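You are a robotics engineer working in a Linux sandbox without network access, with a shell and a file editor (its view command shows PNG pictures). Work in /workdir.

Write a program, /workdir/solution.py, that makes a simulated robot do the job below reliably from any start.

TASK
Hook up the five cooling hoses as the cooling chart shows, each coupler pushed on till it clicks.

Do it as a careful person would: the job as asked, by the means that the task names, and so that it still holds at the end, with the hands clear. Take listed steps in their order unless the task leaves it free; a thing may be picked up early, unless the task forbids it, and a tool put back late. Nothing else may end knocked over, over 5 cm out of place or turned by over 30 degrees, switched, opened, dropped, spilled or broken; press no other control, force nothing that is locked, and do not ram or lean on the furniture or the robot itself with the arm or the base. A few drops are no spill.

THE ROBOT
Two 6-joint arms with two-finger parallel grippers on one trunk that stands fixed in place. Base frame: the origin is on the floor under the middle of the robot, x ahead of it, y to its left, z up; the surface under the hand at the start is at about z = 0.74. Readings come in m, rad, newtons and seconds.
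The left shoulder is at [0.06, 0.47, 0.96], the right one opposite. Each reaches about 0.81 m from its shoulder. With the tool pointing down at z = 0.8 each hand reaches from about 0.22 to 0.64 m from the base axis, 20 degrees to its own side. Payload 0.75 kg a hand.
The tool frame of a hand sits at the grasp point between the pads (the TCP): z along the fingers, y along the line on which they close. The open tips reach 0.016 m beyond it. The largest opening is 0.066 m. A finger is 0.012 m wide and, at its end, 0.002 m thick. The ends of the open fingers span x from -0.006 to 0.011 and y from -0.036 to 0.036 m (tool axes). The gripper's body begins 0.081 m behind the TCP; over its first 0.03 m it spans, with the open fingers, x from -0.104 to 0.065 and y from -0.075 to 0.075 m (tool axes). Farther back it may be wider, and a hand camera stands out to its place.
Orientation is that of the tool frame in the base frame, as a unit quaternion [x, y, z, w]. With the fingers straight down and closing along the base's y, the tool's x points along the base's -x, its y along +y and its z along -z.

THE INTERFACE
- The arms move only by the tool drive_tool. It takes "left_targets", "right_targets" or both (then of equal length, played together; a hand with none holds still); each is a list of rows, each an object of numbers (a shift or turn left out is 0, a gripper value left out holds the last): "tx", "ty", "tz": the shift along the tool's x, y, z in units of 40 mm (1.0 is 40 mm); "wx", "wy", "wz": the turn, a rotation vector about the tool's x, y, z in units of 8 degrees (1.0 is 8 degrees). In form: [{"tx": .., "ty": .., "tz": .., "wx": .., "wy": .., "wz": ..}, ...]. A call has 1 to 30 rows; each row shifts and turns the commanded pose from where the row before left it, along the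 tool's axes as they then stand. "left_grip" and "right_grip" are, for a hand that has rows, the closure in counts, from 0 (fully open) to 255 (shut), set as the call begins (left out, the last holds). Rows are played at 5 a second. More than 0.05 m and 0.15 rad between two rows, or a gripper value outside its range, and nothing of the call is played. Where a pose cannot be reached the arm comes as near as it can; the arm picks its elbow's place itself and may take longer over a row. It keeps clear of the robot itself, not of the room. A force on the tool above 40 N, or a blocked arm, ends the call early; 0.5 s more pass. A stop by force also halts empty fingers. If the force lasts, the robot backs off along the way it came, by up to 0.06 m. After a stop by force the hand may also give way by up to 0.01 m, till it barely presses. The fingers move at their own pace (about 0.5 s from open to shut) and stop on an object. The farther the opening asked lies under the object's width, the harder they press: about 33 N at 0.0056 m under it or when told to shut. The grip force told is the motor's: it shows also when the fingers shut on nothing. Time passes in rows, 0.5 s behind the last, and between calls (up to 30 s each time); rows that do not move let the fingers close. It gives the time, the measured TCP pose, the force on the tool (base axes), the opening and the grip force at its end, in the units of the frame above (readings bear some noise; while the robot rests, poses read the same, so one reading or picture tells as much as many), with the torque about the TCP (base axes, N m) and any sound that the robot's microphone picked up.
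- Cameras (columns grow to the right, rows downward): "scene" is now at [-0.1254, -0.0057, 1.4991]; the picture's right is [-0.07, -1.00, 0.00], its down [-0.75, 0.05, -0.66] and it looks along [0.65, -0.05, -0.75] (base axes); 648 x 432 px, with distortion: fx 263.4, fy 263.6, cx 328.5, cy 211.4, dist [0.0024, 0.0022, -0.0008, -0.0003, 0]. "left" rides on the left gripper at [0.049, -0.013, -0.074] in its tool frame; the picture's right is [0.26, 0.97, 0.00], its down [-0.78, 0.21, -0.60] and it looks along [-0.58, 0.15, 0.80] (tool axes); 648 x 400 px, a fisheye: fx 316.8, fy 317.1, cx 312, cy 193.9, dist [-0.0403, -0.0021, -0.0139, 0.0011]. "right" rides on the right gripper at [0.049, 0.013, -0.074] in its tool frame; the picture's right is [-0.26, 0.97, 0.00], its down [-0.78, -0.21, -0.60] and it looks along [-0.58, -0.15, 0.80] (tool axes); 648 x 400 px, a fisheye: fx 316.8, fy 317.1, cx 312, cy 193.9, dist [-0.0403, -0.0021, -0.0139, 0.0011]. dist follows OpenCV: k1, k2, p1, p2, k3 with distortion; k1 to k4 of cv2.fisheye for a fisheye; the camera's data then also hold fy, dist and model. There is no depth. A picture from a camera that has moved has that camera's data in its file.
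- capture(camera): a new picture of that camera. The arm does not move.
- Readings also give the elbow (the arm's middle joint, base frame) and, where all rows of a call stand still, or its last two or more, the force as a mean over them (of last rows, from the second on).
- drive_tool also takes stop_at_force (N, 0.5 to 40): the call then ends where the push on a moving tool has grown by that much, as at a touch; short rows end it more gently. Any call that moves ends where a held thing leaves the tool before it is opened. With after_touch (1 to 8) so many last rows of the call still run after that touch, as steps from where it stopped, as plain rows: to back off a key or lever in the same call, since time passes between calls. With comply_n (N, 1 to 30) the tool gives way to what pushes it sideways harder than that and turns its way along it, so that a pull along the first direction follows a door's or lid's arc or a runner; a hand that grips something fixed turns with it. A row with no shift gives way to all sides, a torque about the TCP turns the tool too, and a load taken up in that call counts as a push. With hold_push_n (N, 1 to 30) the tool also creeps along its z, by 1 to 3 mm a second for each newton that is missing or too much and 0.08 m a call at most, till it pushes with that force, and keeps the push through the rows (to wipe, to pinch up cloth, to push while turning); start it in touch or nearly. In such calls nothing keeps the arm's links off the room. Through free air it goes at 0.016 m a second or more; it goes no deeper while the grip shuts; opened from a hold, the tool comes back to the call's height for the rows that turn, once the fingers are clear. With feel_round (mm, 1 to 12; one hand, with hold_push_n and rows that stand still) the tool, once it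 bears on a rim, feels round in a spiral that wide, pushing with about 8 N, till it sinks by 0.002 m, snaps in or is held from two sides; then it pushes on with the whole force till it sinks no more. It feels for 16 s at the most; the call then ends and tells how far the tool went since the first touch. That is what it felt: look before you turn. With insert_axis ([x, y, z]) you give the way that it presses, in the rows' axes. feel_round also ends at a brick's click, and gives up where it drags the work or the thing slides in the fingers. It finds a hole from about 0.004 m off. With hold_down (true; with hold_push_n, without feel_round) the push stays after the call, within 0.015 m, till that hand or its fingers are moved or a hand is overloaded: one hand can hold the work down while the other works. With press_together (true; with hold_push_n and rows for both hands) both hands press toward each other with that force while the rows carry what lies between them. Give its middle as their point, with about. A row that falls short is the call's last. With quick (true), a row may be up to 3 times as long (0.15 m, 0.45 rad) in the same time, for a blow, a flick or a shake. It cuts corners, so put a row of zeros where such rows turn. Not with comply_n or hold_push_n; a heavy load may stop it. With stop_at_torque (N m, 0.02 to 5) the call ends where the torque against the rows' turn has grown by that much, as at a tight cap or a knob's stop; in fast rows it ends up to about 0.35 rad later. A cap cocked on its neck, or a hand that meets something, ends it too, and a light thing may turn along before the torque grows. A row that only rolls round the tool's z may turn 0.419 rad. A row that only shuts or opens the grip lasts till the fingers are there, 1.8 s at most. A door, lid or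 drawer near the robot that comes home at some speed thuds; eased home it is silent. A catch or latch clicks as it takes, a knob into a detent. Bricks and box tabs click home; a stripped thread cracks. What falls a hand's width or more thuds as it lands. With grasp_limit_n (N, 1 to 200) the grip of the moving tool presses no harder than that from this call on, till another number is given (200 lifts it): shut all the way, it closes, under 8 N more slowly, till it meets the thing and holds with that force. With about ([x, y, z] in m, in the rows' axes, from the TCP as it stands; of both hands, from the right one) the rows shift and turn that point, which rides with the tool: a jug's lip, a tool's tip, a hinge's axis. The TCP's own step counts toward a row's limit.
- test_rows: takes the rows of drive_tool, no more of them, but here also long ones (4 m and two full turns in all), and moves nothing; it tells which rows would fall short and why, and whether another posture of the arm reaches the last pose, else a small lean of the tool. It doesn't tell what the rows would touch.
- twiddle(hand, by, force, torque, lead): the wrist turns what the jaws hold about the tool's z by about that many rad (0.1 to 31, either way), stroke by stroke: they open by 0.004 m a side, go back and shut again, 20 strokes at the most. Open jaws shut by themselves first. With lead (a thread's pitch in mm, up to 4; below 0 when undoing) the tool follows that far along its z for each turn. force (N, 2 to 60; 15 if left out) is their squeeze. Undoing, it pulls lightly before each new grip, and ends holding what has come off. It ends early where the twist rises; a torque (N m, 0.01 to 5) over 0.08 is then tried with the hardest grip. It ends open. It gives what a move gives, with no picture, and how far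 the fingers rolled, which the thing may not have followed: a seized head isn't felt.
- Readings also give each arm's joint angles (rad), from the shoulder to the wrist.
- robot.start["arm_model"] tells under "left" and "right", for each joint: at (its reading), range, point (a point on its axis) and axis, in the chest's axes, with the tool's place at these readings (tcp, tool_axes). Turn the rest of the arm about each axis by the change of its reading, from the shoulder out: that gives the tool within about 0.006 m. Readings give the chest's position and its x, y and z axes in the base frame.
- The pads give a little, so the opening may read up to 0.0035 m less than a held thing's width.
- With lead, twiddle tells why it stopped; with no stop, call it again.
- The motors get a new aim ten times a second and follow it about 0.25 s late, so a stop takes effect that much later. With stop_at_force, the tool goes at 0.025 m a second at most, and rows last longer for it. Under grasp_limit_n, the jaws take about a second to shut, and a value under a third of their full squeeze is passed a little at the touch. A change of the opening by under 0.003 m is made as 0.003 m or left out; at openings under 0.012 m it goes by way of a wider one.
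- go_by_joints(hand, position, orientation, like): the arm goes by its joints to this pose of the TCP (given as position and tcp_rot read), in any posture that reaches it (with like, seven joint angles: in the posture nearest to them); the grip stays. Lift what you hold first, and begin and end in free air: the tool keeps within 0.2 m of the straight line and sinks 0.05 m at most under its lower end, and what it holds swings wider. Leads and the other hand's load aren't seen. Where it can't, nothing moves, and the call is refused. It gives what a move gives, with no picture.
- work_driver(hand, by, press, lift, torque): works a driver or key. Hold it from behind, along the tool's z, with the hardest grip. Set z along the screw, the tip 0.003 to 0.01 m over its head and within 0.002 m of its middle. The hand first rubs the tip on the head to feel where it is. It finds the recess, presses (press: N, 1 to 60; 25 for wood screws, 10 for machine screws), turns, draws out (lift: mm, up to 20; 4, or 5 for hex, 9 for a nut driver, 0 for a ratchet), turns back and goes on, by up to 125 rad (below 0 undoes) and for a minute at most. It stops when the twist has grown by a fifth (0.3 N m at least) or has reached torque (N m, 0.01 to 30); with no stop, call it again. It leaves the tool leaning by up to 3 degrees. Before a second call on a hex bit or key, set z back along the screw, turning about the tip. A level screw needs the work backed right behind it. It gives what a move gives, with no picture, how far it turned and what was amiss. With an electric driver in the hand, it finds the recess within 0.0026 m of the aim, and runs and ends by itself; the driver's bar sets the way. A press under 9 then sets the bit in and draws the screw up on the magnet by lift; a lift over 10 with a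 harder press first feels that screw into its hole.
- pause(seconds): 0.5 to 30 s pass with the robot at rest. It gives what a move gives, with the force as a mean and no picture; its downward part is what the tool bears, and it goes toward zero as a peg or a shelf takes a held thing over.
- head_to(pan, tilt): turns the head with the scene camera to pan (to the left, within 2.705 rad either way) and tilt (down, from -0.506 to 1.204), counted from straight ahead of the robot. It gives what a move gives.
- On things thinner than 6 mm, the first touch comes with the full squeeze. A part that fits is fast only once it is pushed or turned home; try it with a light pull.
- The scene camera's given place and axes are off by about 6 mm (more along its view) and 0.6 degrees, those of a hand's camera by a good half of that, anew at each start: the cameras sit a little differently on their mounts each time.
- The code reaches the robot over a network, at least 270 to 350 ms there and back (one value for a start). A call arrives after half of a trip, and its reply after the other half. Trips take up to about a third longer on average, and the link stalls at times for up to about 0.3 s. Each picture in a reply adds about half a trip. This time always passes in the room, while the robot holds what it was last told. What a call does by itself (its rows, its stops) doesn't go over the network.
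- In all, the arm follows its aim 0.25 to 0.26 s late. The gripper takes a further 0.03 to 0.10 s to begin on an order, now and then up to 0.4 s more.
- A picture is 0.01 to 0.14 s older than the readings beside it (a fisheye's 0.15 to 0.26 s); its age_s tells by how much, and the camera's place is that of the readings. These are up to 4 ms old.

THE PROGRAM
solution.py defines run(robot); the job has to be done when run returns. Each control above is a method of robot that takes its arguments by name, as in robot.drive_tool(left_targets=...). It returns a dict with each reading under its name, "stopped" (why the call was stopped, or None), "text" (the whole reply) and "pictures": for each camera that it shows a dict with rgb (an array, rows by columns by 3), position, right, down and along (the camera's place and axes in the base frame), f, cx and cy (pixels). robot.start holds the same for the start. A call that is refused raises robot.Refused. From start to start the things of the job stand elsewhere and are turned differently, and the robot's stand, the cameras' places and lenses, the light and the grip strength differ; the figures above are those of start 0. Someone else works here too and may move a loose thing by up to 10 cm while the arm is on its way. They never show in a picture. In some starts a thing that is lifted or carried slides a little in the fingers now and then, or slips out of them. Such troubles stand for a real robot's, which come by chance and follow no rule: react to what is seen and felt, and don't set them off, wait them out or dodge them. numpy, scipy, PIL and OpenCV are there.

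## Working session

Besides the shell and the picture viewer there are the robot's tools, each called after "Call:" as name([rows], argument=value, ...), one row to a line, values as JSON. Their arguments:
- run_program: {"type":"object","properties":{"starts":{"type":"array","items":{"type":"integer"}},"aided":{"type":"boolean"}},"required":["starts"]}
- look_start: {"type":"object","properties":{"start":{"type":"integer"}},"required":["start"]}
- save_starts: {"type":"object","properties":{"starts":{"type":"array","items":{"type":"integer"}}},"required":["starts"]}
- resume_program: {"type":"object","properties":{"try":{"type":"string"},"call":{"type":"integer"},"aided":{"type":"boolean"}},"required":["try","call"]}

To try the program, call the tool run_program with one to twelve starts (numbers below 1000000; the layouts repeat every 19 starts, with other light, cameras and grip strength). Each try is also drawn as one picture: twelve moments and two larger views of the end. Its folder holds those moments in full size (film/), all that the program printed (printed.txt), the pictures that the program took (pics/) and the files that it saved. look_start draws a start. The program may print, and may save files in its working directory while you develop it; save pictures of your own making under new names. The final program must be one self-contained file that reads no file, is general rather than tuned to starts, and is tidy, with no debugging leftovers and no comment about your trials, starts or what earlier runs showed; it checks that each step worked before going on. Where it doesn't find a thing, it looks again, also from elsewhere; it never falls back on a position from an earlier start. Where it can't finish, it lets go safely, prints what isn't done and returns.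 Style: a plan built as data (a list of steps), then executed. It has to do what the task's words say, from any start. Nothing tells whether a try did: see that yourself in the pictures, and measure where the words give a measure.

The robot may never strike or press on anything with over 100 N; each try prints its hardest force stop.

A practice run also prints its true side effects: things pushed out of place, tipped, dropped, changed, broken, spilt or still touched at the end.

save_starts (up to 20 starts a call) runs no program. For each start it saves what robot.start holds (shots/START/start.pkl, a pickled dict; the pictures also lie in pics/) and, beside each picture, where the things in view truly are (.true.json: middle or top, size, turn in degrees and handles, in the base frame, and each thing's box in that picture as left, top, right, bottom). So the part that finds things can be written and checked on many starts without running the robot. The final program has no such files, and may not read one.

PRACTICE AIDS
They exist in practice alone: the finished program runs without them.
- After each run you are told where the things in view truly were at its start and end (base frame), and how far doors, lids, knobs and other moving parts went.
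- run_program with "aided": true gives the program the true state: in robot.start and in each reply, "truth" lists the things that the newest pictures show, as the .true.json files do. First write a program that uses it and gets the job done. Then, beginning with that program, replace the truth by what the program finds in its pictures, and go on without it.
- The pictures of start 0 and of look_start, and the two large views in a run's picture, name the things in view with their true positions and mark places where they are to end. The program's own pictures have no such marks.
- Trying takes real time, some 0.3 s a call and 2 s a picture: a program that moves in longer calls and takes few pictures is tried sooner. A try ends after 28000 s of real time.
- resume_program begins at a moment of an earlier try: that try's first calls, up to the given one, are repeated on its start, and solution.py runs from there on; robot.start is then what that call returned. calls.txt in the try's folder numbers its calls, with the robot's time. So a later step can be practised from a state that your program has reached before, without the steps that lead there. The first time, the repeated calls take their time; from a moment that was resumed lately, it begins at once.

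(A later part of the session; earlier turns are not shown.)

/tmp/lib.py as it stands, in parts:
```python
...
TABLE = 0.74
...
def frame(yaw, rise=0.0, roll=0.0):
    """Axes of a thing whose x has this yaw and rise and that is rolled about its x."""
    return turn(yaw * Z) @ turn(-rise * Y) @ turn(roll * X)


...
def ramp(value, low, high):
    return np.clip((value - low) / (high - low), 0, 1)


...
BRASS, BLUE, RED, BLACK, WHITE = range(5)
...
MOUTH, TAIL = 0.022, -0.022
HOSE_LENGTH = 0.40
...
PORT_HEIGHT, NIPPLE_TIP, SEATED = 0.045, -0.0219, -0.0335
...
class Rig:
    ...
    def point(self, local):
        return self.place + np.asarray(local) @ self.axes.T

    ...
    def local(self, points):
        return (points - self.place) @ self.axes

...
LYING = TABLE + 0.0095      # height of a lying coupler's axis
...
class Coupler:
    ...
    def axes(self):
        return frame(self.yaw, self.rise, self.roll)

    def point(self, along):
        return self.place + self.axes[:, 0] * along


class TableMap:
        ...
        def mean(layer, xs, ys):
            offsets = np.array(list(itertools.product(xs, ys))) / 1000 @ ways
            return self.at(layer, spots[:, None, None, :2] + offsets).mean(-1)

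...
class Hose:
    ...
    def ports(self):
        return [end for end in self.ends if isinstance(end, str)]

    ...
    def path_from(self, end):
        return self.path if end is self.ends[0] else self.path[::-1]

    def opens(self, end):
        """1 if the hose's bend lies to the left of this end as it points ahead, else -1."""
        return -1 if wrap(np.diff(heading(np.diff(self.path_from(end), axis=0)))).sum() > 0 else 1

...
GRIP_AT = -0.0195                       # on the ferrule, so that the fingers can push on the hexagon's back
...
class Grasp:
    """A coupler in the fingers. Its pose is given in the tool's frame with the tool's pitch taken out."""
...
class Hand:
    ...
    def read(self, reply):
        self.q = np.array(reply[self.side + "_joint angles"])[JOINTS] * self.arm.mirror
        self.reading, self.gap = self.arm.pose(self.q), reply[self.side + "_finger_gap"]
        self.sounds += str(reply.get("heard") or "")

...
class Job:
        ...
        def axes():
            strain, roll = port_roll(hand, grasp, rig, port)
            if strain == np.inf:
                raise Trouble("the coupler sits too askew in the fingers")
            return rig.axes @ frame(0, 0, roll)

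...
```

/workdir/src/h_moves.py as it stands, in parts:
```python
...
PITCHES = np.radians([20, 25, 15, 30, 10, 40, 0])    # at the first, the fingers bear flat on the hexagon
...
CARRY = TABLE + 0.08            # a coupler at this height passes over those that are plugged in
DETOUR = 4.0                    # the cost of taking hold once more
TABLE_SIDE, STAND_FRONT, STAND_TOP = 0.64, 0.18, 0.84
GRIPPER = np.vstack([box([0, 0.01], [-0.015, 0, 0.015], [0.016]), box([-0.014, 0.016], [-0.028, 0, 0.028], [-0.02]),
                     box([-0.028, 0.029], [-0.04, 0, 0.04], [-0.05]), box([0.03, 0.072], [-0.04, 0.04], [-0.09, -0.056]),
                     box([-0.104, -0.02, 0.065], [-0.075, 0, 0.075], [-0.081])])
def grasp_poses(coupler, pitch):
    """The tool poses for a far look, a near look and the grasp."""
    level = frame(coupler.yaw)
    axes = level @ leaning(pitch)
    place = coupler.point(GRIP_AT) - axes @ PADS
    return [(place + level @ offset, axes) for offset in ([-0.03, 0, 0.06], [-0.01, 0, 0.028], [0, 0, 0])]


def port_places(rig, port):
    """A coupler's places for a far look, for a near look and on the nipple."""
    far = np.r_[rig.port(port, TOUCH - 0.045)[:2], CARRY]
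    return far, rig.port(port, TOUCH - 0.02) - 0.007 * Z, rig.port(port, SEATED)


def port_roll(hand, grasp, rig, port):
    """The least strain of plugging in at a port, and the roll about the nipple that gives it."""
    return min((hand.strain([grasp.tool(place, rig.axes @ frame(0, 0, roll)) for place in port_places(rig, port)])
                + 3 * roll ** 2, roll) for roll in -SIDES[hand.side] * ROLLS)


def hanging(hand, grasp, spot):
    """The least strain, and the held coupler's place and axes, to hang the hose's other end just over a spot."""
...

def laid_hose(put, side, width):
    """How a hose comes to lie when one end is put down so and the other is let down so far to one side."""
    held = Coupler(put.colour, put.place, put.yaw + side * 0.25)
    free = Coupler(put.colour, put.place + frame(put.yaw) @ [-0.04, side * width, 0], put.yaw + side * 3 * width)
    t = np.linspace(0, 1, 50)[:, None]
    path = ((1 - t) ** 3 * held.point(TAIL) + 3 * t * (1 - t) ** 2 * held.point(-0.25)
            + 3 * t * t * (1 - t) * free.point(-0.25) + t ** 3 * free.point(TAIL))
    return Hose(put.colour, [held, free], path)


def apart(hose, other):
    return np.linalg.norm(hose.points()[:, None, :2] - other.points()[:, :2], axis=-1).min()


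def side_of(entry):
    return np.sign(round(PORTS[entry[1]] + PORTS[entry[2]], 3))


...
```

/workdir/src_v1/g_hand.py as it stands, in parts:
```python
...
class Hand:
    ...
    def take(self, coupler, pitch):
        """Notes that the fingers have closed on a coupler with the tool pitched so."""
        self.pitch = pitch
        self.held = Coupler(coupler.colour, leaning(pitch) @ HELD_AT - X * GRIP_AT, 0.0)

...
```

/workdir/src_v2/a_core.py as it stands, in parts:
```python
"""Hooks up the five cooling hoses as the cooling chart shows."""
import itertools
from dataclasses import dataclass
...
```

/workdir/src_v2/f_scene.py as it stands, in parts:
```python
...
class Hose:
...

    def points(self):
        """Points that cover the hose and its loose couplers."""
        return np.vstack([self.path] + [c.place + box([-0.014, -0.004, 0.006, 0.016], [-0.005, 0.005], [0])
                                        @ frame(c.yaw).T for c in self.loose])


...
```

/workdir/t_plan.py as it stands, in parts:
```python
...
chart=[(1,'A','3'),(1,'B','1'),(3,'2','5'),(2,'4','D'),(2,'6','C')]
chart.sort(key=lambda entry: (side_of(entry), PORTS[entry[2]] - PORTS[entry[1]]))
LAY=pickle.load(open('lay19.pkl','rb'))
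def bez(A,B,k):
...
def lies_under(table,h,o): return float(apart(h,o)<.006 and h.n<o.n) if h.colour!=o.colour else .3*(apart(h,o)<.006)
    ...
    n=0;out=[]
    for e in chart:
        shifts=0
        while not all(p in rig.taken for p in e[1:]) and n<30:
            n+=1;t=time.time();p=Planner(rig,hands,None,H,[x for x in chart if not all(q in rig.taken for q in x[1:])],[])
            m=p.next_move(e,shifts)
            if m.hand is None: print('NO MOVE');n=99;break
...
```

```bash
cd /workdir && python3 - <<'E'
p='src/h_moves.py';s=open(p).read()
a=s.index("def laid_hose")
s=s[:a]+'''def bow(colour, a, b, reach):
    """A hose that leaves two couplers straight and bends round between them."""
    t = np.linspace(0, 1, 50)[:, None]
    path = ((1 - t) ** 3 * a.point(TAIL) + 3 * t * (1 - t) ** 2 * a.point(-reach)
            + 3 * t * t * (1 - t) * b.point(-reach) + t ** 3 * b.point(TAIL))
    path[:, 2] = TABLE + 0.005 + (path[:, 2] - TABLE - 0.005) * np.abs(2 * t[:, 0] - 1)
    return Hose(colour, [a, b], path)


def hanging_end(put, side, width=0.105):
    """How the far end of a hose comes to lie when it is let down so far to one side of the end that is put down."""
    return Coupler(put.colour, put.place + frame(put.yaw) @ [-0.04, side * width, 0], put.yaw + side * 3 * width)


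def touching(hose, other):
    return ramp(np.linalg.norm(hose.points()[:, None, :2] - other.points()[:, :2], axis=-1).min(), 0.04, 0.01)


def crowding(coupler, points, slack=0.0):
    """How much things are in the fingers' way at a coupler; slack is how far off it may yet come to lie."""
    x, y, _ = ((points - coupler.point(GRIP_AT)) @ frame(coupler.yaw)).T
    height, front = points[:, 2] - TABLE, 0.045 if slack else 0.014
    room = np.max([np.abs(y) - 0.016 - 0.35 * height, x - front, -x - 0.014 - 0.8 * height], axis=0).min(initial=1)
    return 6 * ramp(room - 0.0045, 0.008 + slack, -0.008) ** 2


def least_costs(options, leave, hinder, arrive, conflict, ends):
    """For each way that the hoses can lie, the least cost of moving them all to ends, one at a time.

    Hose i can lie at the places options[i]. Taking it from place p in a way w costs leave[w, p], and hinder[w, p, q]
    more for another hose at q. Bringing it to p costs arrive[w, p], and conflict[p, q] more for another at q.
    """
    grid = np.ix_(*options)
    costs = np.where(sum(~ends[at] for at in grid), np.inf, 0).astype(np.float32)
    for _ in range(3 * len(grid)):
        before = costs
        for i, at in enumerate(grid):
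            others = grid[:i] + grid[i + 1:]
            then = costs + sum(conflict[at, other] for other in others)
            for w in range(len(leave)):
                best = (arrive[w, at] + then).min(i, keepdims=True)
                costs = np.minimum(costs, sum((hinder[w, at, other] for other in others), leave[w, at]) + best)
        if np.array_equal(before, costs):
            break
    return costs


@dataclass
class Move:
    """What one hand does with one coupler, as a list of (step, arguments)."""
    cost: float = np.inf
    hand: Hand = None
    steps: tuple = ()


def cheapest(moves):
    return min(moves, key=lambda move: move.cost, default=Move())


class Planner:
    """Chooses the next move for the hoses as they lie.

    A hose is lifted by one end till it hangs free, and let down in front of its ports with that end going onto
    the first one; then its other end is plugged in. Loose hoses that it would cover are first laid aside, and
    one that is out of the right hand's reach is laid where that hand gets at it.
    """

    def __init__(self, rig, hands, table, hoses, failures):
        self.rig, self.hands, self.table, self.hoses, self.failures = rig, hands, table, hoses, failures
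        self.ways = list(itertools.product((-1, 1), hands, PITCHES))    # the side that the hose bends to, hand, pitch
        self.plugs = {(hand, pitch, port): self.plugging(hand, pitch, port) for hand in hands for pitch in PITCHES
                      for port in PORTS if port not in rig.taken}

    def lying(self, back, across, yaw=0.0):
        return Coupler(BRASS, self.rig.point([-back, across, LYING - TABLE]), self.rig.yaw + yaw)

    def obstacles(self, hoses):
        seated = [self.rig.port(port, along) for port in self.rig.taken for along in (-0.05, -0.04, -0.03, -0.02)]
        return np.vstack([np.zeros((0, 3))] + [hose.points() for hose in hoses] + seated)

    def reach(self, hand, coupler, pitch):
        """The cost of having the fingers at a lying coupler; infinite if the gripper would meet the rig or the stand."""
        poses = grasp_poses(coupler, pitch)
        points = np.vstack([place + GRIPPER @ axes.T for place, axes in poses])
        x, y, z = self.rig.local(points).T
        on_rig = (np.abs(y) < 0.315) & (((x > -0.026) & (z > 0.03) & (z < 0.06)) | ((x > -0.006) & (z < 0.1)))
        on_stand = (points[:, 0] < STAND_FRONT + 0.015) & (points[:, 2] < STAND_TOP + 0.015)
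        return np.inf if (on_rig | on_stand).any() else hand.strain(poses) + 2 * (pitch - PITCHES[0]) ** 2

    def picking(self, hand, hose, coupler, pitch):
        """The cost of taking a coupler as it lies, leaving other hoses out of account."""
        own = np.vstack([hose.path_from(coupler)[10:]] + [c.place for c in hose.loose if c is not coupler])
        failed = [(who, how) for who, place, how in self.failures
                  if not isinstance(place, str) and np.linalg.norm(place[:2] - coupler.place[:2]) < 0.015]
        return self.reach(hand, coupler, pitch) + crowding(coupler, own) + len(failed) + 2 * failed.count((hand, pitch))

    def plugging(self, hand, pitch, port):
        lever, off_flat = abs(self.rig.port(port)[1] - hand.arm.shoulder[1]), abs(np.degrees(pitch - PITCHES[0]))
        if lever > 0.53 or off_flat > 11:
            return np.inf
        failed = sum(who is hand and isinstance(what, str) and what == port for who, what, _ in self.failures)
        strain = port_roll(hand, Grasp(self.lying(0, 0), pitch), self.rig, port)[0]
        return strain + 6 * ramp(lever, 0.44, 0.52) ** 2 + 0.025 * off_flat ** 2 + 1.5 * failed

    def onward(self, spot, port):
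        """The cost of taking a coupler from a spot where it is yet to be laid to a port."""
        return min((self.plugs[hand, pitch, port] + self.reach(hand, spot, pitch) for hand in self.hands
                    for pitch in PITCHES[:3] if self.plugs[hand, pitch, port] < np.inf), default=np.inf)

    def finish(self, hose, port):
        """Takes the free end of a hose that is plugged in to its port, or to where another grasp can."""
        coupler, root = hose.loose[0], self.rig.port(hose.ports[0], SEATED)
        others = self.obstacles(other for other in self.hoses if other is not hose)
        picks = [(self.picking(hand, hose, coupler, pitch), hand, pitch) for hand in self.hands for pitch in PITCHES]
        moves = [Move(cost + self.plugs[hand, pitch, port], hand, (("pick", coupler, pitch), ("plug", port)))
                 for cost, hand, pitch in picks if hose.doubt < 0.2]
        if cheapest(moves).cost < DETOUR:
            return cheapest(moves)
        for back, aside, yaw in itertools.product((0.1, 0.14, 0.18), np.arange(-0.1, 0.11, 0.025), (-0.4, 0, 0.4)):
            spot = self.lying(back, PORTS[port] + aside, yaw)
            if 0.07 < np.linalg.norm(spot.place - root) < 0.3 and np.linalg.norm(spot.place - coupler.place) > 0.02:
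                then = DETOUR + crowding(spot, others, 0.008) + self.onward(spot, port) + abs(aside)
                moves += [Move(cost + then + self.reach(hand, spot, pitch), hand, (("pick", coupler, pitch), ("put_down", spot)))
                          for cost, hand, pitch in picks if cost + then < np.inf]
        return cheapest(moves)

    def starts(self, entry, obstacles):
        """For each way of holding a hose, the cost of plugging it in and the steps that do so once it is lifted."""
        landings, starts = {}, []
        for side, (first, second) in ((-1, entry[1:]), (1, entry[:0:-1])):
            spots = [(hanging_end(self.lying(back, PORTS[first]), side, width), width) for back in (0.07, 0.095)
                     for width in np.arange(0.08, min(abs(PORTS[first] - PORTS[second]) + 0.035, 0.21), 0.02)]
            landings[side] = first, [(crowding(spot, obstacles, 0.02) + min(self.onward(spot, second), DETOUR + 1)
                                      + 2 * abs(width - 0.12), spot) for spot, width in spots]
        for side, hand, pitch in self.ways:
            port, spots = landings[side]
            cost, spot = min([(cost + hanging(hand, Grasp(spot, pitch), spot.place)[0], spot) for cost, spot in spots
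                              if self.plugs[hand, pitch, port] < np.inf], key=lambda way: way[0], default=(np.inf, None))
            starts.append((cost + self.plugs[hand, pitch, port],
                           (("let_down", spot, port_places(self.rig, port)[0]), ("plug", port))))
        return starts

    def connected(self, entry):
        """The hose of a chart entry as it will hang."""
        a, b = (Coupler(entry[0], self.rig.port(port, SEATED), self.rig.yaw) for port in entry[1:])
        return bow(entry[0], a, b, 0.28 - 0.25 * np.linalg.norm(a.place - b.place))

    def covering(self, entry, hose):
        """From 0 to 1, how far a hose reaches into the U that a chart entry's hose will form."""
        x, y, _ = self.rig.local(hose.points()).T
        half = (PORTS[entry[1]] - PORTS[entry[2]]) / 2
        bend = SEATED + TAIL - (HOSE_LENGTH - np.pi * half) / 2
        clear = np.hypot(np.maximum(bend - x, 0), y - PORTS[entry[2]] - half).min() - half
        return ramp(clear, 0.02, -0.015) if hose in self.hoses else ramp(clear, 0.05, 0.01)

    def begin(self, entries, detour):
        """The first move of the cheapest way to hook up these entries, with loose hoses laid aside at a cost of detour."""
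        loose = []
        for hose in sorted(self.hoses, key=lambda hose: -len(hose.loose)):
            if not hose.ports and sum(h.colour == hose.colour for h in loose) < sum(e[0] == hose.colour for e in entries):
                loose.append(hose)
        if not loose:
            return Move()
        fixed = self.obstacles(hose for hose in self.hoses if hose not in loose)
        back = np.clip(self.rig.place[0] - 0.43, 0.07, 0.125)
        slots = [bow(BRASS, self.lying(back + 0.02, y + 0.052), self.lying(back + 0.02, y - 0.052), 0.25) for y in SLOTS]
        places = loose + slots + [self.connected(entry) for entry in entries]
        ends = np.arange(len(places)) >= len(loose + slots)
        leave, arrive = np.full((2, len(self.ways), len(places)), np.inf, np.float32)
        hinder = np.zeros((len(self.ways), len(places), len(places)), np.float32)
        conflict = np.where(np.eye(len(places)), np.inf, 0).astype(np.float32)
        taking, bringing = {}, {}

        for p, hose in enumerate(loose + slots):
            slack = 0.015 * (hose in slots)
            under = np.array([0 if end or other is hose else lies_under(self.table, hose, other)
                              if hose in loose and other in loose else 0.5 * touching(hose, other) * (other in slots) * (1 + (hose in loose))
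                              for other, end in zip(places, ends)])
            for side in (-1, 1):
                coupler = max(hose.loose, key=lambda c: side * hose.opens(c))
                crowded = np.array([crowding(coupler, other.points(), slack) for other in places])
                hindered = crowding(coupler, fixed, slack) + 2 * DETOUR * (hose.opens(coupler) != side)
                for w, (bend, hand, pitch) in enumerate(self.ways):
                    if bend != side:
                        continue
                    hinder[w, p] = crowded + 5 * under
                    if hose in loose:
                        leave[w, p] = hindered + self.picking(hand, hose, coupler, pitch)
                        taking[w, p] = ("pick", coupler, pitch), ("lift", hose)
                        continue
                    leave[w, p] = hindered + max(self.reach(hand, Coupler(BRASS, coupler.place, yaw), pitch) for yaw in (-0.25, 0.25))
                    put = self.lying(back, SLOTS[p - len(loose)] - side * 0.045)
                    free = hanging_end(put, side)
                    arrive[w, p] = (detour + hindered + self.reach(hand, put, pitch) + 4 * max(abs(SLOTS[p - len(loose)]) - 0.4, 0)
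                                    + hanging(hand, Grasp(put, pitch), free.place)[0])
                    bringing[w, p] = ("let_down", free, np.r_[put.place[:2], CARRY]), ("put_down", put)
            conflict[p] += hinder[:, p].max(0) * 0.5 + np.array([touching(hose, other) for other in places]) * np.where(ends, 0.3, 1.5)

        for p, entry in enumerate(entries, len(loose + slots)):
            for w, (cost, steps) in enumerate(self.starts(entry, fixed)):
                arrive[w, p], bringing[w, p] = cost, steps
            conflict[p, ~ends] += [3 * DETOUR * self.covering(entry, hose) for hose in loose + slots]
            conflict[p, ends] += [1.0 * sum(PORTS[entry[2]] < PORTS[port] < PORTS[entry[1]] for port in other[1:]) ** 2 * 0.7
                                  for other in entries]

        options = [[i] + [p for p in range(len(loose), len(places)) if places[p].colour in (BRASS, hose.colour)]
                   for i, hose in enumerate(loose)]
        costs, moves = least_costs(options, leave, hinder, arrive, conflict, ends), []
        for i, w in itertools.product(range(len(loose)), range(len(self.ways))):
            others = [j for j in range(len(loose)) if j != i]
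            for k, p in enumerate(options[i][1:], 1):
                now = leave[w, i] + hinder[w, i, others].sum() + arrive[w, p] + conflict[p, others].sum()
                then = costs[tuple(k * (j == i) for j in range(len(loose)))]
                moves.append(Move(now + then, self.ways[w][1], taking[w, i] + bringing[w, p]))
        return cheapest([Move()] + moves)

    def next_move(self, chart, shifts):
        """The best move toward hooking up the chart; the more hoses have been laid aside, the less another is liked."""
        for hose in self.hoses:
            for _, a, b in chart:
                if hose.loose and hose.ports in ([a], [b]):
                    move = self.finish(hose, b if hose.ports == [a] else a)
                    if move.cost < np.inf:
                        return move
        entries = [entry for entry in chart if not set(entry[1:]) & set(self.rig.taken)]
        return self.begin(entries, DETOUR + max(shifts - 5, 0))
'''
s=s.replace("TABLE_SIDE, STAND_FRONT","SLOTS = (-0.51, -0.45, -0.39, -0.29, -0.19, -0.12, -0.06, 0, 0.06, 0.12, 0.19, 0.29, 0.39, 0.45, 0.51)\nTABLE_SIDE, STAND_FRONT")
open(p,'w').write(s)
s=open('t_plan.py').read()
s=s.replace("chart.sort(key=lambda entry: (side_of(entry), PORTS[entry[2]] - PORTS[entry[1]]))\n","def apart(h,o): return np.linalg.norm(h.points()[:, None, :2] - o.points()[:, :2], axis=-1).min()\n")
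s=s.replace("""    for e in chart:
        shifts=0
        while not all(p in rig.taken for p in e[1:]) and n<30:""","""    for e in [(0,'','')]:
        shifts=0
        while len(rig.taken)<10 and n<30:""").replace("[x for x in chart if not all(q in rig.taken for q in x[1:])],[])","[])").replace("p.next_move(e,shifts)","p.next_move(chart,shifts)")
open('t_plan.py','w').write(s)
E
python3 t_plan.py "[1,11]" 0 -v
```

```text
== 1 [ 0.497 -0.009] b[(393,402,15),(422,298,15)] b[(435,29,-31),(418,-15,-9)] k[(461,-309,-2),(454,-417,-2)] r[(396,215,17),(404,121,22)] r[(392,-122,15),(419,-226,15)]
   19.9 left pick:(435,29,-31),10 lift: let_down:(387,441,-18) put_down:(427,546,0) 6.7
   12.2 left pick:(404,121,22),25 lift: let_down:(387,111,18) put_down:(427,6,0) 6.7
   7.1 right pick:(392,-122,15),20 lift: let_down:(387,-154,-20) plug:4 6.5
   0.1 right pick:(377,-173,-25),20 plug:D 0.1
   6.1 right pick:(427,6,19),20 lift: let_down:(387,-154,13) plug:C 1.3
   0.9 right pick:(388,-189,11),20 plug:6 0.0
   3.6 left pick:(422,298,15),20 lift: let_down:(387,136,20) plug:3 1.0
   0.0 left pick:(369,125,15),20 plug:A 0.0
   8.4 right pick:(454,-417,-2),15 lift: let_down:(362,-4,13) plug:5 0.7
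   0.2 left pick:(358,2,22),20 plug:2 0.0
   1.1 left pick:(427,546,-13),20 lift: let_down:(387,136,-13) plug:B 0.6
   0.2 left pick:(385,156,-19),20 plug:1 0.0
   12 [b4>56:19.9] [r13>2:12.2] 4r20:7.1 Dr20:0.1 Cr20:6.1 6r20:0.9 3l20:3.6 Al20:0.0 5r15:8.4 2l20:0.2 Bl20:1.1 1l20:0.2
== 11 [0.563 0.048] b[(425,435,13),(449,329,13)] b[(456,104,-2),(450,-4,-2)] k[(439,-233,18),(474,-335,18)] r[(466,254,8),(481,147,8)] r[(430,-54,-15),(400,-157,-15)]
   36.1 right pick:(400,-157,-15),10 lift: let_down:(398,-402,18) put_down:(438,-507,0) 7.9
   30.7 left pick:(456,104,-2),10 lift: let_down:(398,498,-18) put_down:(438,603,0) 7.7
   24.6 left pick:(481,147,8),25 lift: let_down:(398,108,18) put_down:(438,3,0) 7.9
   20.1 right pick:(438,3,15),20 lift: let_down:(428,-97,13) plug:C 7.5
   0.1 right pick:(433,-106,12),20 plug:6 0.1
   19.0 left pick:(449,329,13),20 lift: let_down:(453,193,20) plug:3 1.4
   0.0 left pick:(465,216,9),20 plug:A 0.1
   18.1 right pick:(439,-233,18),15 lift: let_down:(398,-132,-18) put_down:(438,-27,0) 1.0
   12.5 left pick:(438,-27,-12),20 lift: let_down:(428,3,-20) plug:2 1.0
   1.1 right pick:(423,25,-3),20 plug:5 0.0
   10.0 right pick:(438,-507,10),15 lift: let_down:(453,-127,17) plug:D 0.8
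   3.5 right pick:(480,-107,20),20 plug:4 0.0
   0.2 left pick:(438,603,-20),20 lift: let_down:(453,193,-13) plug:B 0.6
   0.0 left pick:(435,193,-8),20 plug:1 0.0
   14 [r-21>-55:36.1] [b6>56:30.7] [r10>-4:24.6] Cr20:20.1 6r20:0.1 3l20:19.0 Al20:0.0 [k-28>-8:18.1] 2l20:12.5 5r20:1.1 Dr15:10.0 4r20:3.5 Bl20:0.2 1l20:0.0
```

```bash
cd /workdir && python3 - <<'E'
p='src/h_moves.py';s=open(p).read()
a=s.index("def least_costs");b=s.index("@dataclass\nclass Move")
s=s[:a]+'''def least_costs(options, ends, carry, hinder, conflict):
    """For each way that the hoses can lie, the least cost of moving them all to ends, one at a time.

    Hose i can lie at the places options[i]. Taking it by its end e from place p to place d costs carry[e, p, d],
    and for each other hose at a place q, hinder[e, p, q] and conflict[d, q] more.
    """
    grid = np.ix_(*options)
    costs, before = np.where(sum(~ends[at] for at in grid), np.inf, 0).astype(np.float32), None
    while not np.array_equal(costs, before):
        before = costs
        for i, at in enumerate(grid):
            others = grid[:i] + grid[i + 1:]
            then = costs + sum(conflict[at, other] for other in others)
            for e in (0, 1):
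                onward = functools.reduce(np.minimum, (carry[e, at, d] + then.take([k], i) for k, d in enumerate(options[i])))
                costs = np.minimum(costs, onward + sum(hinder[e, at, other] for other in others))
    return costs


'''+s[b:]
s=s.replace('''        self.ways = list(itertools.product((-1, 1), hands, PITCHES))    # the side that the hose bends to, hand, pitch
        self.plugs = {(hand, pitch, port): self.plugging(hand, pitch, port) for hand in hands for pitch in PITCHES
                      for port in PORTS if port not in rig.taken}
''','''        self.ways = list(itertools.product(hands, PITCHES))
        self.plugs = {(*way, port): self.plugging(*way, port) for way in self.ways for port in PORTS}
''')
s=s.replace("hand, pitch) for hand in self.hands for pitch in PITCHES]","hand, pitch) for hand, pitch in self.ways]")
a=s.index("    def starts(");b=s.index("    def next_move")
s=s[:a]+'''    def taking(self, hose, side, fixed):
        """For each hand and pitch, the cost and steps of lifting a hose by the end from which it bends to this side."""
        coupler = hose.end(side)
        cost = crowding(coupler, fixed, self.slack(hose)) + 2 * DETOUR * (hose.opens(coupler) != side)
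        return [(cost + self.picking(hand, hose, coupler, pitch), (("pick", coupler, pitch), ("lift", hose)))
                for hand, pitch in self.ways]

    def laying(self, hose, side, fixed):
        """Likewise, of making a lifted hose lie as this one does."""
        x, y, _ = self.rig.local(hose.end(side).place)
        put = self.lying(-x - 0.02, y + side * 0.007)
        free = hanging_end(put, side)
        cost = crowding(put, fixed, 0.008) + 4 * max(abs(y) - 0.45, 0)
        return [(cost + self.reach(hand, put, pitch) + hanging(hand, Grasp(put, pitch), free.place)[0],
                 (("let_down", free, np.r_[put.place[:2], CARRY]), ("put_down", put))) for hand, pitch in self.ways]

    def starting(self, entry, side, fixed):
        """Likewise, of letting a lifted hose down before an entry's ports and plugging the held end in."""
        first, second = entry[1:][::-side]
        spots, options = [], []
        for back, width in itertools.product((0.07, 0.095), np.arange(0.08, min(span(entry) + 0.035, 0.21), 0.02)):
            spot = hanging_end(self.lying(back, PORTS[first]), side, width)
            spots.append((crowding(spot, fixed, 0.02) + min(self.onward(spot, second), DETOUR + 1) + 2 * abs(width - 0.12), spot))
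        for hand, pitch in self.ways:
            plug = self.plugs[hand, pitch, first]
            cost, spot = min([(plug + cost + hanging(hand, Grasp(spot, pitch), spot.place)[0], spot)
                              for cost, spot in spots if plug < np.inf], key=lambda way: way[0], default=(np.inf, None))
            options.append((cost, (("let_down", spot, port_places(self.rig, first)[0]), ("plug", first))))
        return options

    def slack(self, hose):
        return 0.0 if hose in self.hoses else 0.015

    def spare(self, across):
        """A hose as it would lie if laid aside there."""
        back = np.clip(self.rig.place[0] - 0.41, 0.09, 0.145)
        return bow(BRASS, *[self.lying(back, across + side * 0.052, side * 0.2) for side in (1, -1)], 0.25)

    def connected(self, entry):
        """The hose of a chart entry as it will hang."""
        ends = [Coupler(entry[0], self.rig.port(port, SEATED), self.rig.yaw) for port in entry[1:]]
        return bow(entry[0], *ends, 0.28 - 0.25 * span(entry))

    def buried(self, hose, other):
        """From 0 to 1, how surely a loose hose lies under another one if both are there."""
        if other in self.hoses:
            return lies_under(self.table, hose, other) if hose in self.hoses else 0.0
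        return touching(hose, other) * (1.0 if hose in self.hoses else 0.5)

    def covering(self, entry, hose):
        """From 0 to 1, how far a hose reaches into the U that a chart entry's hose will form."""
        x, y, _ = self.rig.local(hose.points()).T
        half = span(entry) / 2
        bend = SEATED + TAIL - (HOSE_LENGTH - np.pi * half) / 2
        clear = np.hypot(np.maximum(bend - x, 0), y - PORTS[entry[2]] - half).min() - half
        return ramp(clear - 2 * self.slack(hose), 0.02, -0.015)

    def begin(self, entries, detour):
        """The first move of the cheapest way to hook up these entries, if laying a hose aside costs detour."""
        loose = []
        for hose in sorted(self.hoses, key=lambda hose: -len(hose.loose)):
            if not hose.ports and sum(h.colour == hose.colour for h in loose) < sum(e[0] == hose.colour for e in entries):
                loose.append(hose)
        if not loose:
            return Move()
        fixed = self.obstacles(hose for hose in self.hoses if hose not in loose)
        spares = [self.spare(across) for across in SPARES]
        places = loose + spares + [self.connected(entry) for entry in entries]
        first_spare, first_end = len(loose), len(loose + spares)
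        never = [(np.inf, ())] * len(self.ways)
        leave = [[self.taking(hose, side, fixed) for hose in loose + spares] + [never] * len(entries) for side in (-1, 1)]
        arrive = [[never] * len(loose) + [self.laying(hose, side, fixed) for hose in spares]
                  + [self.starting(entry, side, fixed) for entry in entries] for side in (-1, 1)]
        leaving, arriving = (np.array([[[cost for cost, _ in ways] for ways in row] for row in table], np.float32)
                             for table in (leave, arrive))
        carry = leaving[:, :, None] + arriving[:, None]
        carry[:, :, first_spare:first_end] += detour

        hinder = np.array([[[crowding(hose.end(side), other.points(), self.slack(hose)) for other in places]
                            for hose in places] for side in (-1, 1)], np.float32)
        conflict = hinder.mean(0)
        for (p, hose), (q, other) in itertools.permutations(enumerate(loose + spares), 2):
            hinder[:, p, q] += 5 * self.buried(hose, other)
            conflict[p, q] += 1.5 * touching(hose, other)
        for p, entry in enumerate(entries, first_end):
            conflict[p] = ([3 * DETOUR * self.covering(entry, hose) for hose in loose + spares]
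                           + [2 * cramping(entry, other) for other in entries])
        np.fill_diagonal(conflict, np.inf)

        options = [[i] + [p for p in range(first_spare, len(places)) if places[p].colour in (BRASS, hose.colour)]
                   for i, hose in enumerate(loose)]
        costs = least_costs(options, np.arange(len(places)) >= first_end, carry.min(-1), hinder, conflict)
        moves = [Move()]
        for i, e in itertools.product(range(len(loose)), (0, 1)):
            others = np.delete(np.arange(len(loose)), i)
            for k, p in enumerate(options[i]):
                w, then = carry[e, i, p].argmin(), costs[tuple(k * (j == i) for j in range(len(loose)))]
                moves.append(Move(carry[e, i, p, w] + hinder[e, i, others].sum() + conflict[p, others].sum() + then,
                                  self.ways[w][0], leave[e][i][w][1] + arrive[e][p][w][1]))
        return cheapest(moves)

'''+s[b:]
s=s.replace("SLOTS = ","SPARES = ")
s=s.replace('''def touching(''','''def span(entry):
    return PORTS[entry[1]] - PORTS[entry[2]]


def cramping(entry, other):
    """From 0 to 1, how little room the hose of another entry leaves between this entry's ports."""
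    inside = [PORTS[port] for port in other[1:] if PORTS[entry[2]] < PORTS[port] < PORTS[entry[1]]]
    return ramp(np.diff(sorted(inside + [PORTS[port] for port in entry[1:]])).max(), 0.2, 0.1) if inside else 0.0


def touching(''')
open(p,'w').write(s)
p='src/f_scene.py';s=open(p).read()
s=s.replace('''    def points(self):''','''    def end(self, side):
        """The loose end from which the hose bends to this side, if there is one, else another."""
        return max(self.loose, key=lambda coupler: side * self.opens(coupler))

    def points(self):''')
open(p,'w').write(s)
p='src/a_core.py';s=open(p).read()
s=s.replace("import itertools","import functools\nimport itertools")
open(p,'w').write(s)
E
(time python3 t_plan.py "range(0,10)" > /tmp/a.txt) 2>&1 | grep -v '^$' & python3 t_plan.py "range(10,19)" > /tmp/b.txt; wait; cat /tmp/a.txt /tmp/b.txt | cut -c1-260 | awk '/^==/{printf "%s %s %s %s",$1,$2,$3,$4; next}{print}'
```

```text
real	2m18.165s
user	2m16.221s
sys	0m1.120s
== 0 [0.559 0.096]   13 [r12>46:20.7] 6r20:16.9 Cr20:0.0 Bl20:17.0 1l20:0.3 [k-27>-8:19.0] 2l20:14.1 5l20:0.4 3l20:13.6 Al20:0.3 4l15:8.6 [r-8>-18:10.5] Dr20:0.0
== 1 [ 0.497   12 [b4>56:19.9] [r13>2:11.5] 4r20:5.3 Dr20:0.1 Cr20:3.1 6r20:0.0 5r15:2.5 2l20:0.0 3l20:1.1 Al20:0.0 Bl20:0.8 1l20:0.0
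== 2 [ 0.568   11 Bl20:14.3 1l20:0.1 6r20:15.8 Cr20:0.0 Dr20:17.0 4r20:0.1 5r15:10.8 [k5>7:4.5] 2l20:0.3 3l15:8.3 Al20:0.0
== 3 [ 0.514   12 Cr20:19.9 6r20:0.0 [b6>56:21.1] [r12>2:15.6] Dr20:11.1 4r20:0.2 5r15:5.5 2l20:0.2 Al15:3.7 3l20:0.5 Bl15:1.4 1l20:0.1
== 4 [0.514 0.008]   11 [b-4>56:18.5] 4r20:11.3 Dr20:0.0 Cr30:6.5 6r20:0.0 5r15:3.0 2l20:0.0 3l20:1.4 Al20:0.1 Bl15:1.3 1l20:0.1
== 5 [ 0.557   13 [r-10>-46:25.7] [b-15>-4:21.3] Cr25:18.8 6r20:0.0 [b3>4:18.9] Bl20:14.6 1l20:0.0 5r20:16.2 2l20:0.7 3l20:14.4 Al20:0.0 4r15:6.3 Dr20:0.1
== 6 [ 0.564   12 [b5>44:31.4] Cr20:24.3 6r20:0.0 5r15:26.7 2r20:4.2 [r15>2:23.0] Dr20:10.5 4r20:0.1 3l20:5.2 Al20:0.0 Bl15:1.9 1l20:0.1
== 7 [ 0.548   12 [r11>-56:22.3] [r-0>-41:13.8] 3r20:8.4 Al20:0.4 Bl20:6.0 1l20:0.3 2r20:5.1 5r20:0.0 4r15:4.7 Dr20:0.4 Cr20:0.9 6r20:0.5
== 8 [0.562 0.061]   15 [b5>56:31.8] [r-12>-34:25.9] [k-17>-8:20.7] 2l20:16.5 5l20:2.5 [r12>-10:14.7] 3l20:5.8 Al20:0.1 Bl20:5.5 1l20:0.5 Dr20:5.1 [r-18>-10:4.5] 4l20:0.3 6r20:2.3 Cr20:0.0
== 9 [ 0.512   12 [b-5>-47:18.2] [r12>8:14.0] 4r20:9.6 Dr20:0.4 Cr20:6.9 6r20:0.0 5r15:6.2 2l20:0.4 3r15:6.1 Al20:0.0 Bl15:0.9 1l20:0.0
== 10 [0.562 0.059]   14 [b4>56:33.7] [k-35>-8:22.7] [r1>-43:15.5] 2l20:9.5 5r20:1.8 3l20:7.1 Al20:0.1 Dr20:7.0 [r-14>-10:4.5] 4l20:0.3 Bl20:2.7 1l20:0.0 Cr15:2.3 6r20:0.1
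== 11 [0.563 0.048]   14 [b6>56:33.2] [r-10>-46:27.1] [r10>-4:22.0] Cr20:17.5 6r20:0.1 [k-28>-8:17.4] 2l20:12.6 5l20:4.1 3l20:9.9 Al20:0.0 Bl20:9.6 1l20:0.4 4r20:9.4 Dr20:0.0
== 12 [ 0.542   11 [r2>-56:19.9] Bl20:13.8 1l20:0.0 3r20:17.7 Al20:0.0 6r20:6.7 Cr20:0.0 2r20:8.0 5r20:0.0 Dr20:6.3 4r20:0.5
== 13 [0.559 0.096]   12 [r1>46:23.4] 1l20:19.4 Bl20:0.4 [k-33>-8:19.9] 2l20:10.8 5l20:0.4 6r20:13.4 Cr20:0.0 Al15:15.8 3l15:0.8 4l15:8.4 Dr20:0.3
== 14 [0.556 0.046]   14 [r12>46:31.9] Bl20:27.4 1l20:0.0 [r58>5:28.6] [r-12>-46:25.2] Cr20:20.1 6r20:0.0 [k-28>-8:19.8] 2l20:15.3 5r20:0.6 3l15:15.0 Al20:0.1 4r15:9.4 Dr20:0.0
== 15 [ 0.554   12 [r8>-55:22.4] 3r20:15.4 Al20:0.6 [r-15>-40:12.7] Bl20:5.9 1l20:0.4 2r20:4.4 5r20:0.0 4r15:4.1 Dr20:0.4 Cr20:0.9 6r20:0.6
== 16 [0.554 0.091]   12 [b5>46:23.8] [k-14>50:17.9] Cr20:7.9 6r20:0.2 2l20:11.3 5l20:0.5 4l20:9.8 Dr20:0.5 3l20:2.1 Al20:0.3 Bl15:2.5 1l15:0.7
== 17 [ 0.543   11 [r-14>-55:14.4] Cr20:9.2 6r20:0.5 3r20:9.7 Al20:0.1 Bl20:7.3 1l20:0.2 2r15:6.0 5r20:0.0 4r20:5.4 Dr20:0.5
== 18 [ 0.504   11 [r8>-56:23.8] Bl20:15.2 1l20:0.1 Cr20:10.7 6r20:0.0 5r15:11.9 2l20:0.1 3l15:12.2 Al20:0.0 Dr20:5.8 4r20:0.3
```

```bash
cd /workdir && ls && wc -l src/*.py && cat src/i_job.py
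```

```text
ba1.py
build.sh
coupfit.py
data.py
dev.py
geo.py
kin.py
kp.py
lay19.pkl
lay19.py
lay19b.py
mont.py
montage.py
pics
plans.py
presses.py
rig.pkl
rigfit.py
runs
shapefit.py
shots
solution.py
src
src_v1
src_v2
start0
stats.py
summ.py
t.py
t1.py
t2.py
t3.py
t4.py
t_plan.py
t_scene.py
v
x1.py
x10.py
x11.py
x12.py
x13.py
x2.py
x3.py
x4.py
x5.py
x6.py
x7.py
x8.py
x9.py
xlib.py
zoom.py
  119 src/a_core.py
   81 src/b_arm.py
  166 src/c_fit.py
  150 src/d_models.py
  118 src/e_plan.py
  188 src/f_scene.py
  209 src/g_hand.py
  290 src/h_moves.py
  238 src/i_job.py
   89 src/z_debug.py
 1648 total


# ----------------------------------------------------------------------- job

HEAD_POSES = ((0, 0.9), (0.2, 0.8), (-0.2, 0.8), (0, 1.05))
MOVES_PER_HOSE = 22
# Forces along a nipple, to its side and up (N): a rising push, then one that rocks a coupler which binds.
PUSHES = ([(force, 0, 0) for force in (0.1, 2, 4, 6, 9, 12, 15, 18, 20, 22)]
          + [(force, aside * size, up * size) for force, size in ((20, 4), (23, 7))
             for aside, up in ((0, -1), (0, 1), (0, 0), (1, 0), (-1, 0), (0, 0))] + [(25, 0, 0)])


class Job:
    def __init__(self, robot):
        self.robot = robot
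        self.hands = [Hand(robot, side) for side in SIDES]
        self.rig = self.chart = self.eye = self.planner = None
        self.failures = []      # (hand, the port or the coupler's place, pitch)

    # -------------------------------------------------------------- looking

    def scene(self):
        for hand in self.hands:
            hand.park()
        return View(self.robot.capture(camera="scene")["pictures"]["scene"])

    def read_chart(self):
        for pan, tilt in HEAD_POSES:
            self.robot.head_to(pan=pan, tilt=tilt)
            view = self.scene()
            self.rig = find_rig(view)
            self.chart = self.rig and read_chart(view, self.rig)
            if self.chart:
                self.eye = align_scene(view, self.rig, np.zeros(3))
                self.chart.sort(key=lambda entry: (side_of(entry), PORTS[entry[2]] - PORTS[entry[1]]))
                return
        raise Trouble("the mould and its chart weren't found")

    def calibrate(self, hand):
        """Finds how far the hand truly is from where it is read."""
        hand.find_mount()
        hand.grip(WIDE)
        for across, back, up in ((0.14, 0.09, 0.05), (0.18, 0.12, 0.07), (0.1, 0.1, 0.04)):
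            pose = self.rig.point([-back, across * SIDES[hand.side], PORT_HEIGHT + up]), self.rig.axes @ leaning(0.5)
            hand.move((pose[0] + 0.04 * Z, pose[1]), pose)
            if hand.sight(hand.look(), self.rig, 0.013, 0.05):
                return hand.park()
        raise Trouble(f"the {hand.side} camera doesn't show the mould")

    def todo(self):
        return [entry for entry in self.chart if not all(port in self.rig.taken for port in entry[1:])]

    def survey(self):
        view = self.scene()
        view.camera = view.camera.at(self.eye.place, self.eye.axes)
        self.rig.hide_in(view)
        table = TableMap(view, (0.14, self.rig.place[1] - TABLE_SIDE), self.rig.place[:2] + [0.1, TABLE_SIDE])
        hoses = find_hoses(table, view.camera, self.rig, self.chart)
        self.planner = Planner(self.rig, self.hands, table, hoses, self.todo(), self.failures)

    # ------------------------------------------------------------- handling

    def pick(self, hand, coupler, pitch):
        """Homes in on a lying coupler with two looks, takes it by its ferrule and raises it."""
        self.failures.append((hand, coupler.place, pitch))
        far = grasp_poses(coupler, pitch)[0]
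        hand.closure = AJAR
        hand.move((far[0] + 0.07 * Z, far[1]), far, step=0.035)
        view = hand.look()
        self.rig.hide_in(view)
        seen = TableMap(view, coupler.place - 0.08, coupler.place + 0.08).couplers([coupler.colour] * 3)
        fits = [fit_coupler(view, c, (0.01, 0.006, 0.006, 0.15, 0.1), (16, 12, 8, 5, 3, 3), ((0, 0), (-0.007, 0)))
                for c in seen + [coupler] if np.linalg.norm(c.place - coupler.place) < 0.03]
        fits = [c for c in fits if c.score > 0.5 and np.linalg.norm(c.place - coupler.place) < 0.03]
        if not fits:
            raise Trouble("the coupler isn't where it lay")
        coupler = max(fits, key=lambda c: c.score - 10 * np.linalg.norm(c.place - coupler.place))
        hand.closure = NARROW
        hand.move(grasp_poses(coupler, pitch)[1], step=0.015, learn=0.5)
        coupler = fit_coupler(hand.look(), coupler, (0.003, 0.003, 0.003, 0.05, 0.08), (16, 12, 8, 5, 3, 3))
        if coupler.score < 0.45:
            raise Trouble("the coupler has moved")
        slanted = pitch + np.clip(coupler.rise, -0.15, 0.15)
        if hand.strain(grasp_poses(coupler, slanted)[1:]) < 2:
            pitch = slanted
        _, near, (place, axes) = grasp_poses(coupler, pitch)
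        back = -frame(coupler.yaw)[:, 0]
        hand.closure = SLIT
        hand.move((place + 0.3 * (near[0] - place), axes), step=0.01, learn=0.7)
        for behind in (0, 0.003):
            hand.move((place + behind * back, axes), step=0.005)
            hand.grip(SHUT)
            if hand.gap < 0.016 or behind:
                break
            hand.grip(NARROW)
        if not hand.holds():
            raise Trouble("the fingers didn't close on the ferrule")
        hand.grasp = Grasp(coupler, pitch)
        out = place + back * (0.006 + 0.025 * ramp(self.rig.local(coupler.point(MOUTH))[0], -0.045, -0.02))
        hand.move((out + 0.006 * Z, axes), (np.r_[out[:2], CARRY + 0.015], axes), step=0.012)
        self.failures.pop()

    def lift(self, hand, hose):
        """Raises the held end till the hose hangs clear of the others."""
        middle = np.mean([c.place for c in hose.loose] + [hose.path.mean(0)], axis=0)
        inward = unit((hand.arm.shoulder - middle) * [1, 1, 0])
        options = [hanging(hand, hand.grasp, middle + inward * d) for d in np.arange(0, 0.2, 0.025)]
        _, place, axes = min(enumerate(options), key=lambda option: option[1][0] + 0.3 * option[0])[1]
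        hand.move(hand.grasp.tool(place + 0.07 * Z, axes), step=0.018)

    def let_down(self, hand, landing, end):
        """Sets the hanging end down on its spot and lays the hose out till the held end is at end."""
        _, place, axes = hanging(hand, hand.grasp, landing.place)
        hand.move(hand.grasp.tool(place + 0.07 * Z, axes), step=0.014)
        self.robot.pause(seconds=1)
        turning = turn_of(self.rig.axes @ axes.T)
        hand.move(*[hand.grasp.tool(place + (end - place) * [t, t ** 1.5, t] - X * 0.12 * t * (1 - t), turn(turning * t) @ axes)
                    for t in np.linspace(0, 1, 5)], step=0.015)

    def put_down(self, hand, spot):
        hand.move(hand.grasp.tool(np.r_[spot.place[:2], CARRY], spot.axes), step=0.015, learn=0.7)
        hand.move(hand.grasp.tool(spot.place + 0.006 * Z, spot.axes), step=0.012)
        self.let_go(hand)

    def let_go(self, hand):
        hand.grasp = None
        hand.grip(NARROW)
        place, axes = hand.pose
        away = place + 0.02 * Z - 0.015 * axes[:, 2]
        hand.move((away, axes), (away + 0.04 * Z - 0.02 * axes[:, 2], axes), step=0.015)

    def plug(self, hand, port):
        """Lines the held coupler up with a nipple by sight and pushes it on; a miss is tried again a little aside."""
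        rig, grasp = self.rig, hand.grasp
        far, near, _ = port_places(rig, port)
        self.failures.append((hand, port, grasp.pitch))

        def axes():
            strain, roll = port_roll(hand, grasp, rig, port)
            if strain == np.inf:
                raise Trouble("the coupler sits too askew in the fingers")
            return rig.axes @ frame(0, 0, roll)

        hand.move(grasp.tool(far, axes()), step=0.015, learn=0.5)
        view = hand.look()
        hand.see_held(view)
        hand.sight(view, rig)
        for aside, up in ((0, 0), (0, 0), (0, 2), (0, -2), (2, 0), (-2, 0)):
            hand.move(grasp.tool(near, axes()), step=0.012, learn=0.5)
            view = hand.look()
            if hand.see_held(view) and hand.sight(view, rig, 0.003, 0.015):
                if self.push_on(hand, rig.port(port) + rig.axes @ [0, aside, up] / 1000, axes()):
                    rig.taken[port] = grasp.coupler.colour
                    self.failures.pop()
                    return self.let_go(hand)
        raise Trouble(f"the coupler doesn't go onto port {port}")

    def push_on(self, hand, root, axes):
        """Pushes the held coupler along a nipple till it clicks and tries it with a light pull. Tells if it holds."""
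        way = axes[:, 0]

        def at(along):
            return hand.grasp.tool(root + way * along, axes)

        def depth():
            return (hand.load[0] - root) @ way

        for before in (0.015, 0.011, 0.007, 0.003):
            hand.move(at(TOUCH - before), step=0.004, learn=0.6)
        hand.move(at(TOUCH + 0.001), step=0.003)
        hand.sounds, most = "", np.inf
        for force, aside, up in PUSHES:
            force = min(force, most)
            free = hand.press(at(min(depth() + 0.002, SEATED + 0.012)), self.rig.axes @ [force, aside, up])
            if "snap" in hand.sounds or (force >= 9 and depth() < TOUCH + 0.005) or (not free and most < np.inf):
                break
            most = most if free else force - 3
        hand.press(at(depth()), 0.4 * force * way * free)
        clicked = "snap" in hand.sounds
        for pull in (2, 5) if clicked else (2, 5, 8, 12):
            hand.press(at(depth() - 0.001), -pull * way)
            if depth() < TOUCH + 0.001:
                hand.move(at(TOUCH - 0.015), step=0.005)
                return False
        hand.press(at(depth()), 0 * way)
        return True

    def rescue(self, hand):
        """After trouble: lays down what the hand still holds, and takes the hand away."""
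        try:
            if hand.grasp:
                hand.grip(SHUT)
                if hand.gap > 0.004:
                    place, axes = hand.load
                    place[0] = min(place[0], self.rig.place[0] - 0.09)
                    poses = [hand.grasp.tool(np.r_[place[:2], z], frame(heading(axes[:, 0])))
                             for z in (min(place[2], CARRY + 0.1), LYING + 0.012)]
                    hand.grasp = None
                    hand.move(*poses, step=0.012)
        except Trouble as trouble:
            print(trouble)
        try:
            self.let_go(hand)
        except Trouble as trouble:
            print(trouble)

    def hook_up(self, entry):
        """Looks and moves, over and over, till both ends of a chart entry are on their ports."""
        shifts = 0
        for _ in range(MOVES_PER_HOSE):
            if entry not in self.todo():
                return
            self.survey()
            move = self.planner.next_move(entry, shifts)
            if move.hand is None:
                raise Trouble("no way was found to go on")
            try:
                for step, *arguments in move.steps:
                    getattr(self, step)(move.hand, *arguments)
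                shifts += step == "put_down"
            except Trouble as trouble:
                print(f"{entry[1]}-{entry[2]}: {trouble}")
                self.rescue(move.hand)
        raise Trouble("too many moves went wrong")


def run(robot):
    job = Job(robot)
    job.read_chart()
    for hand in job.hands:
        job.calibrate(hand)
    try:
        for entry in job.chart:
            job.hook_up(entry)
    except Trouble as trouble:
        print("gave up:", trouble)
    job.scene()
    print("taken", "".join(sorted(job.rig.taken)))
```

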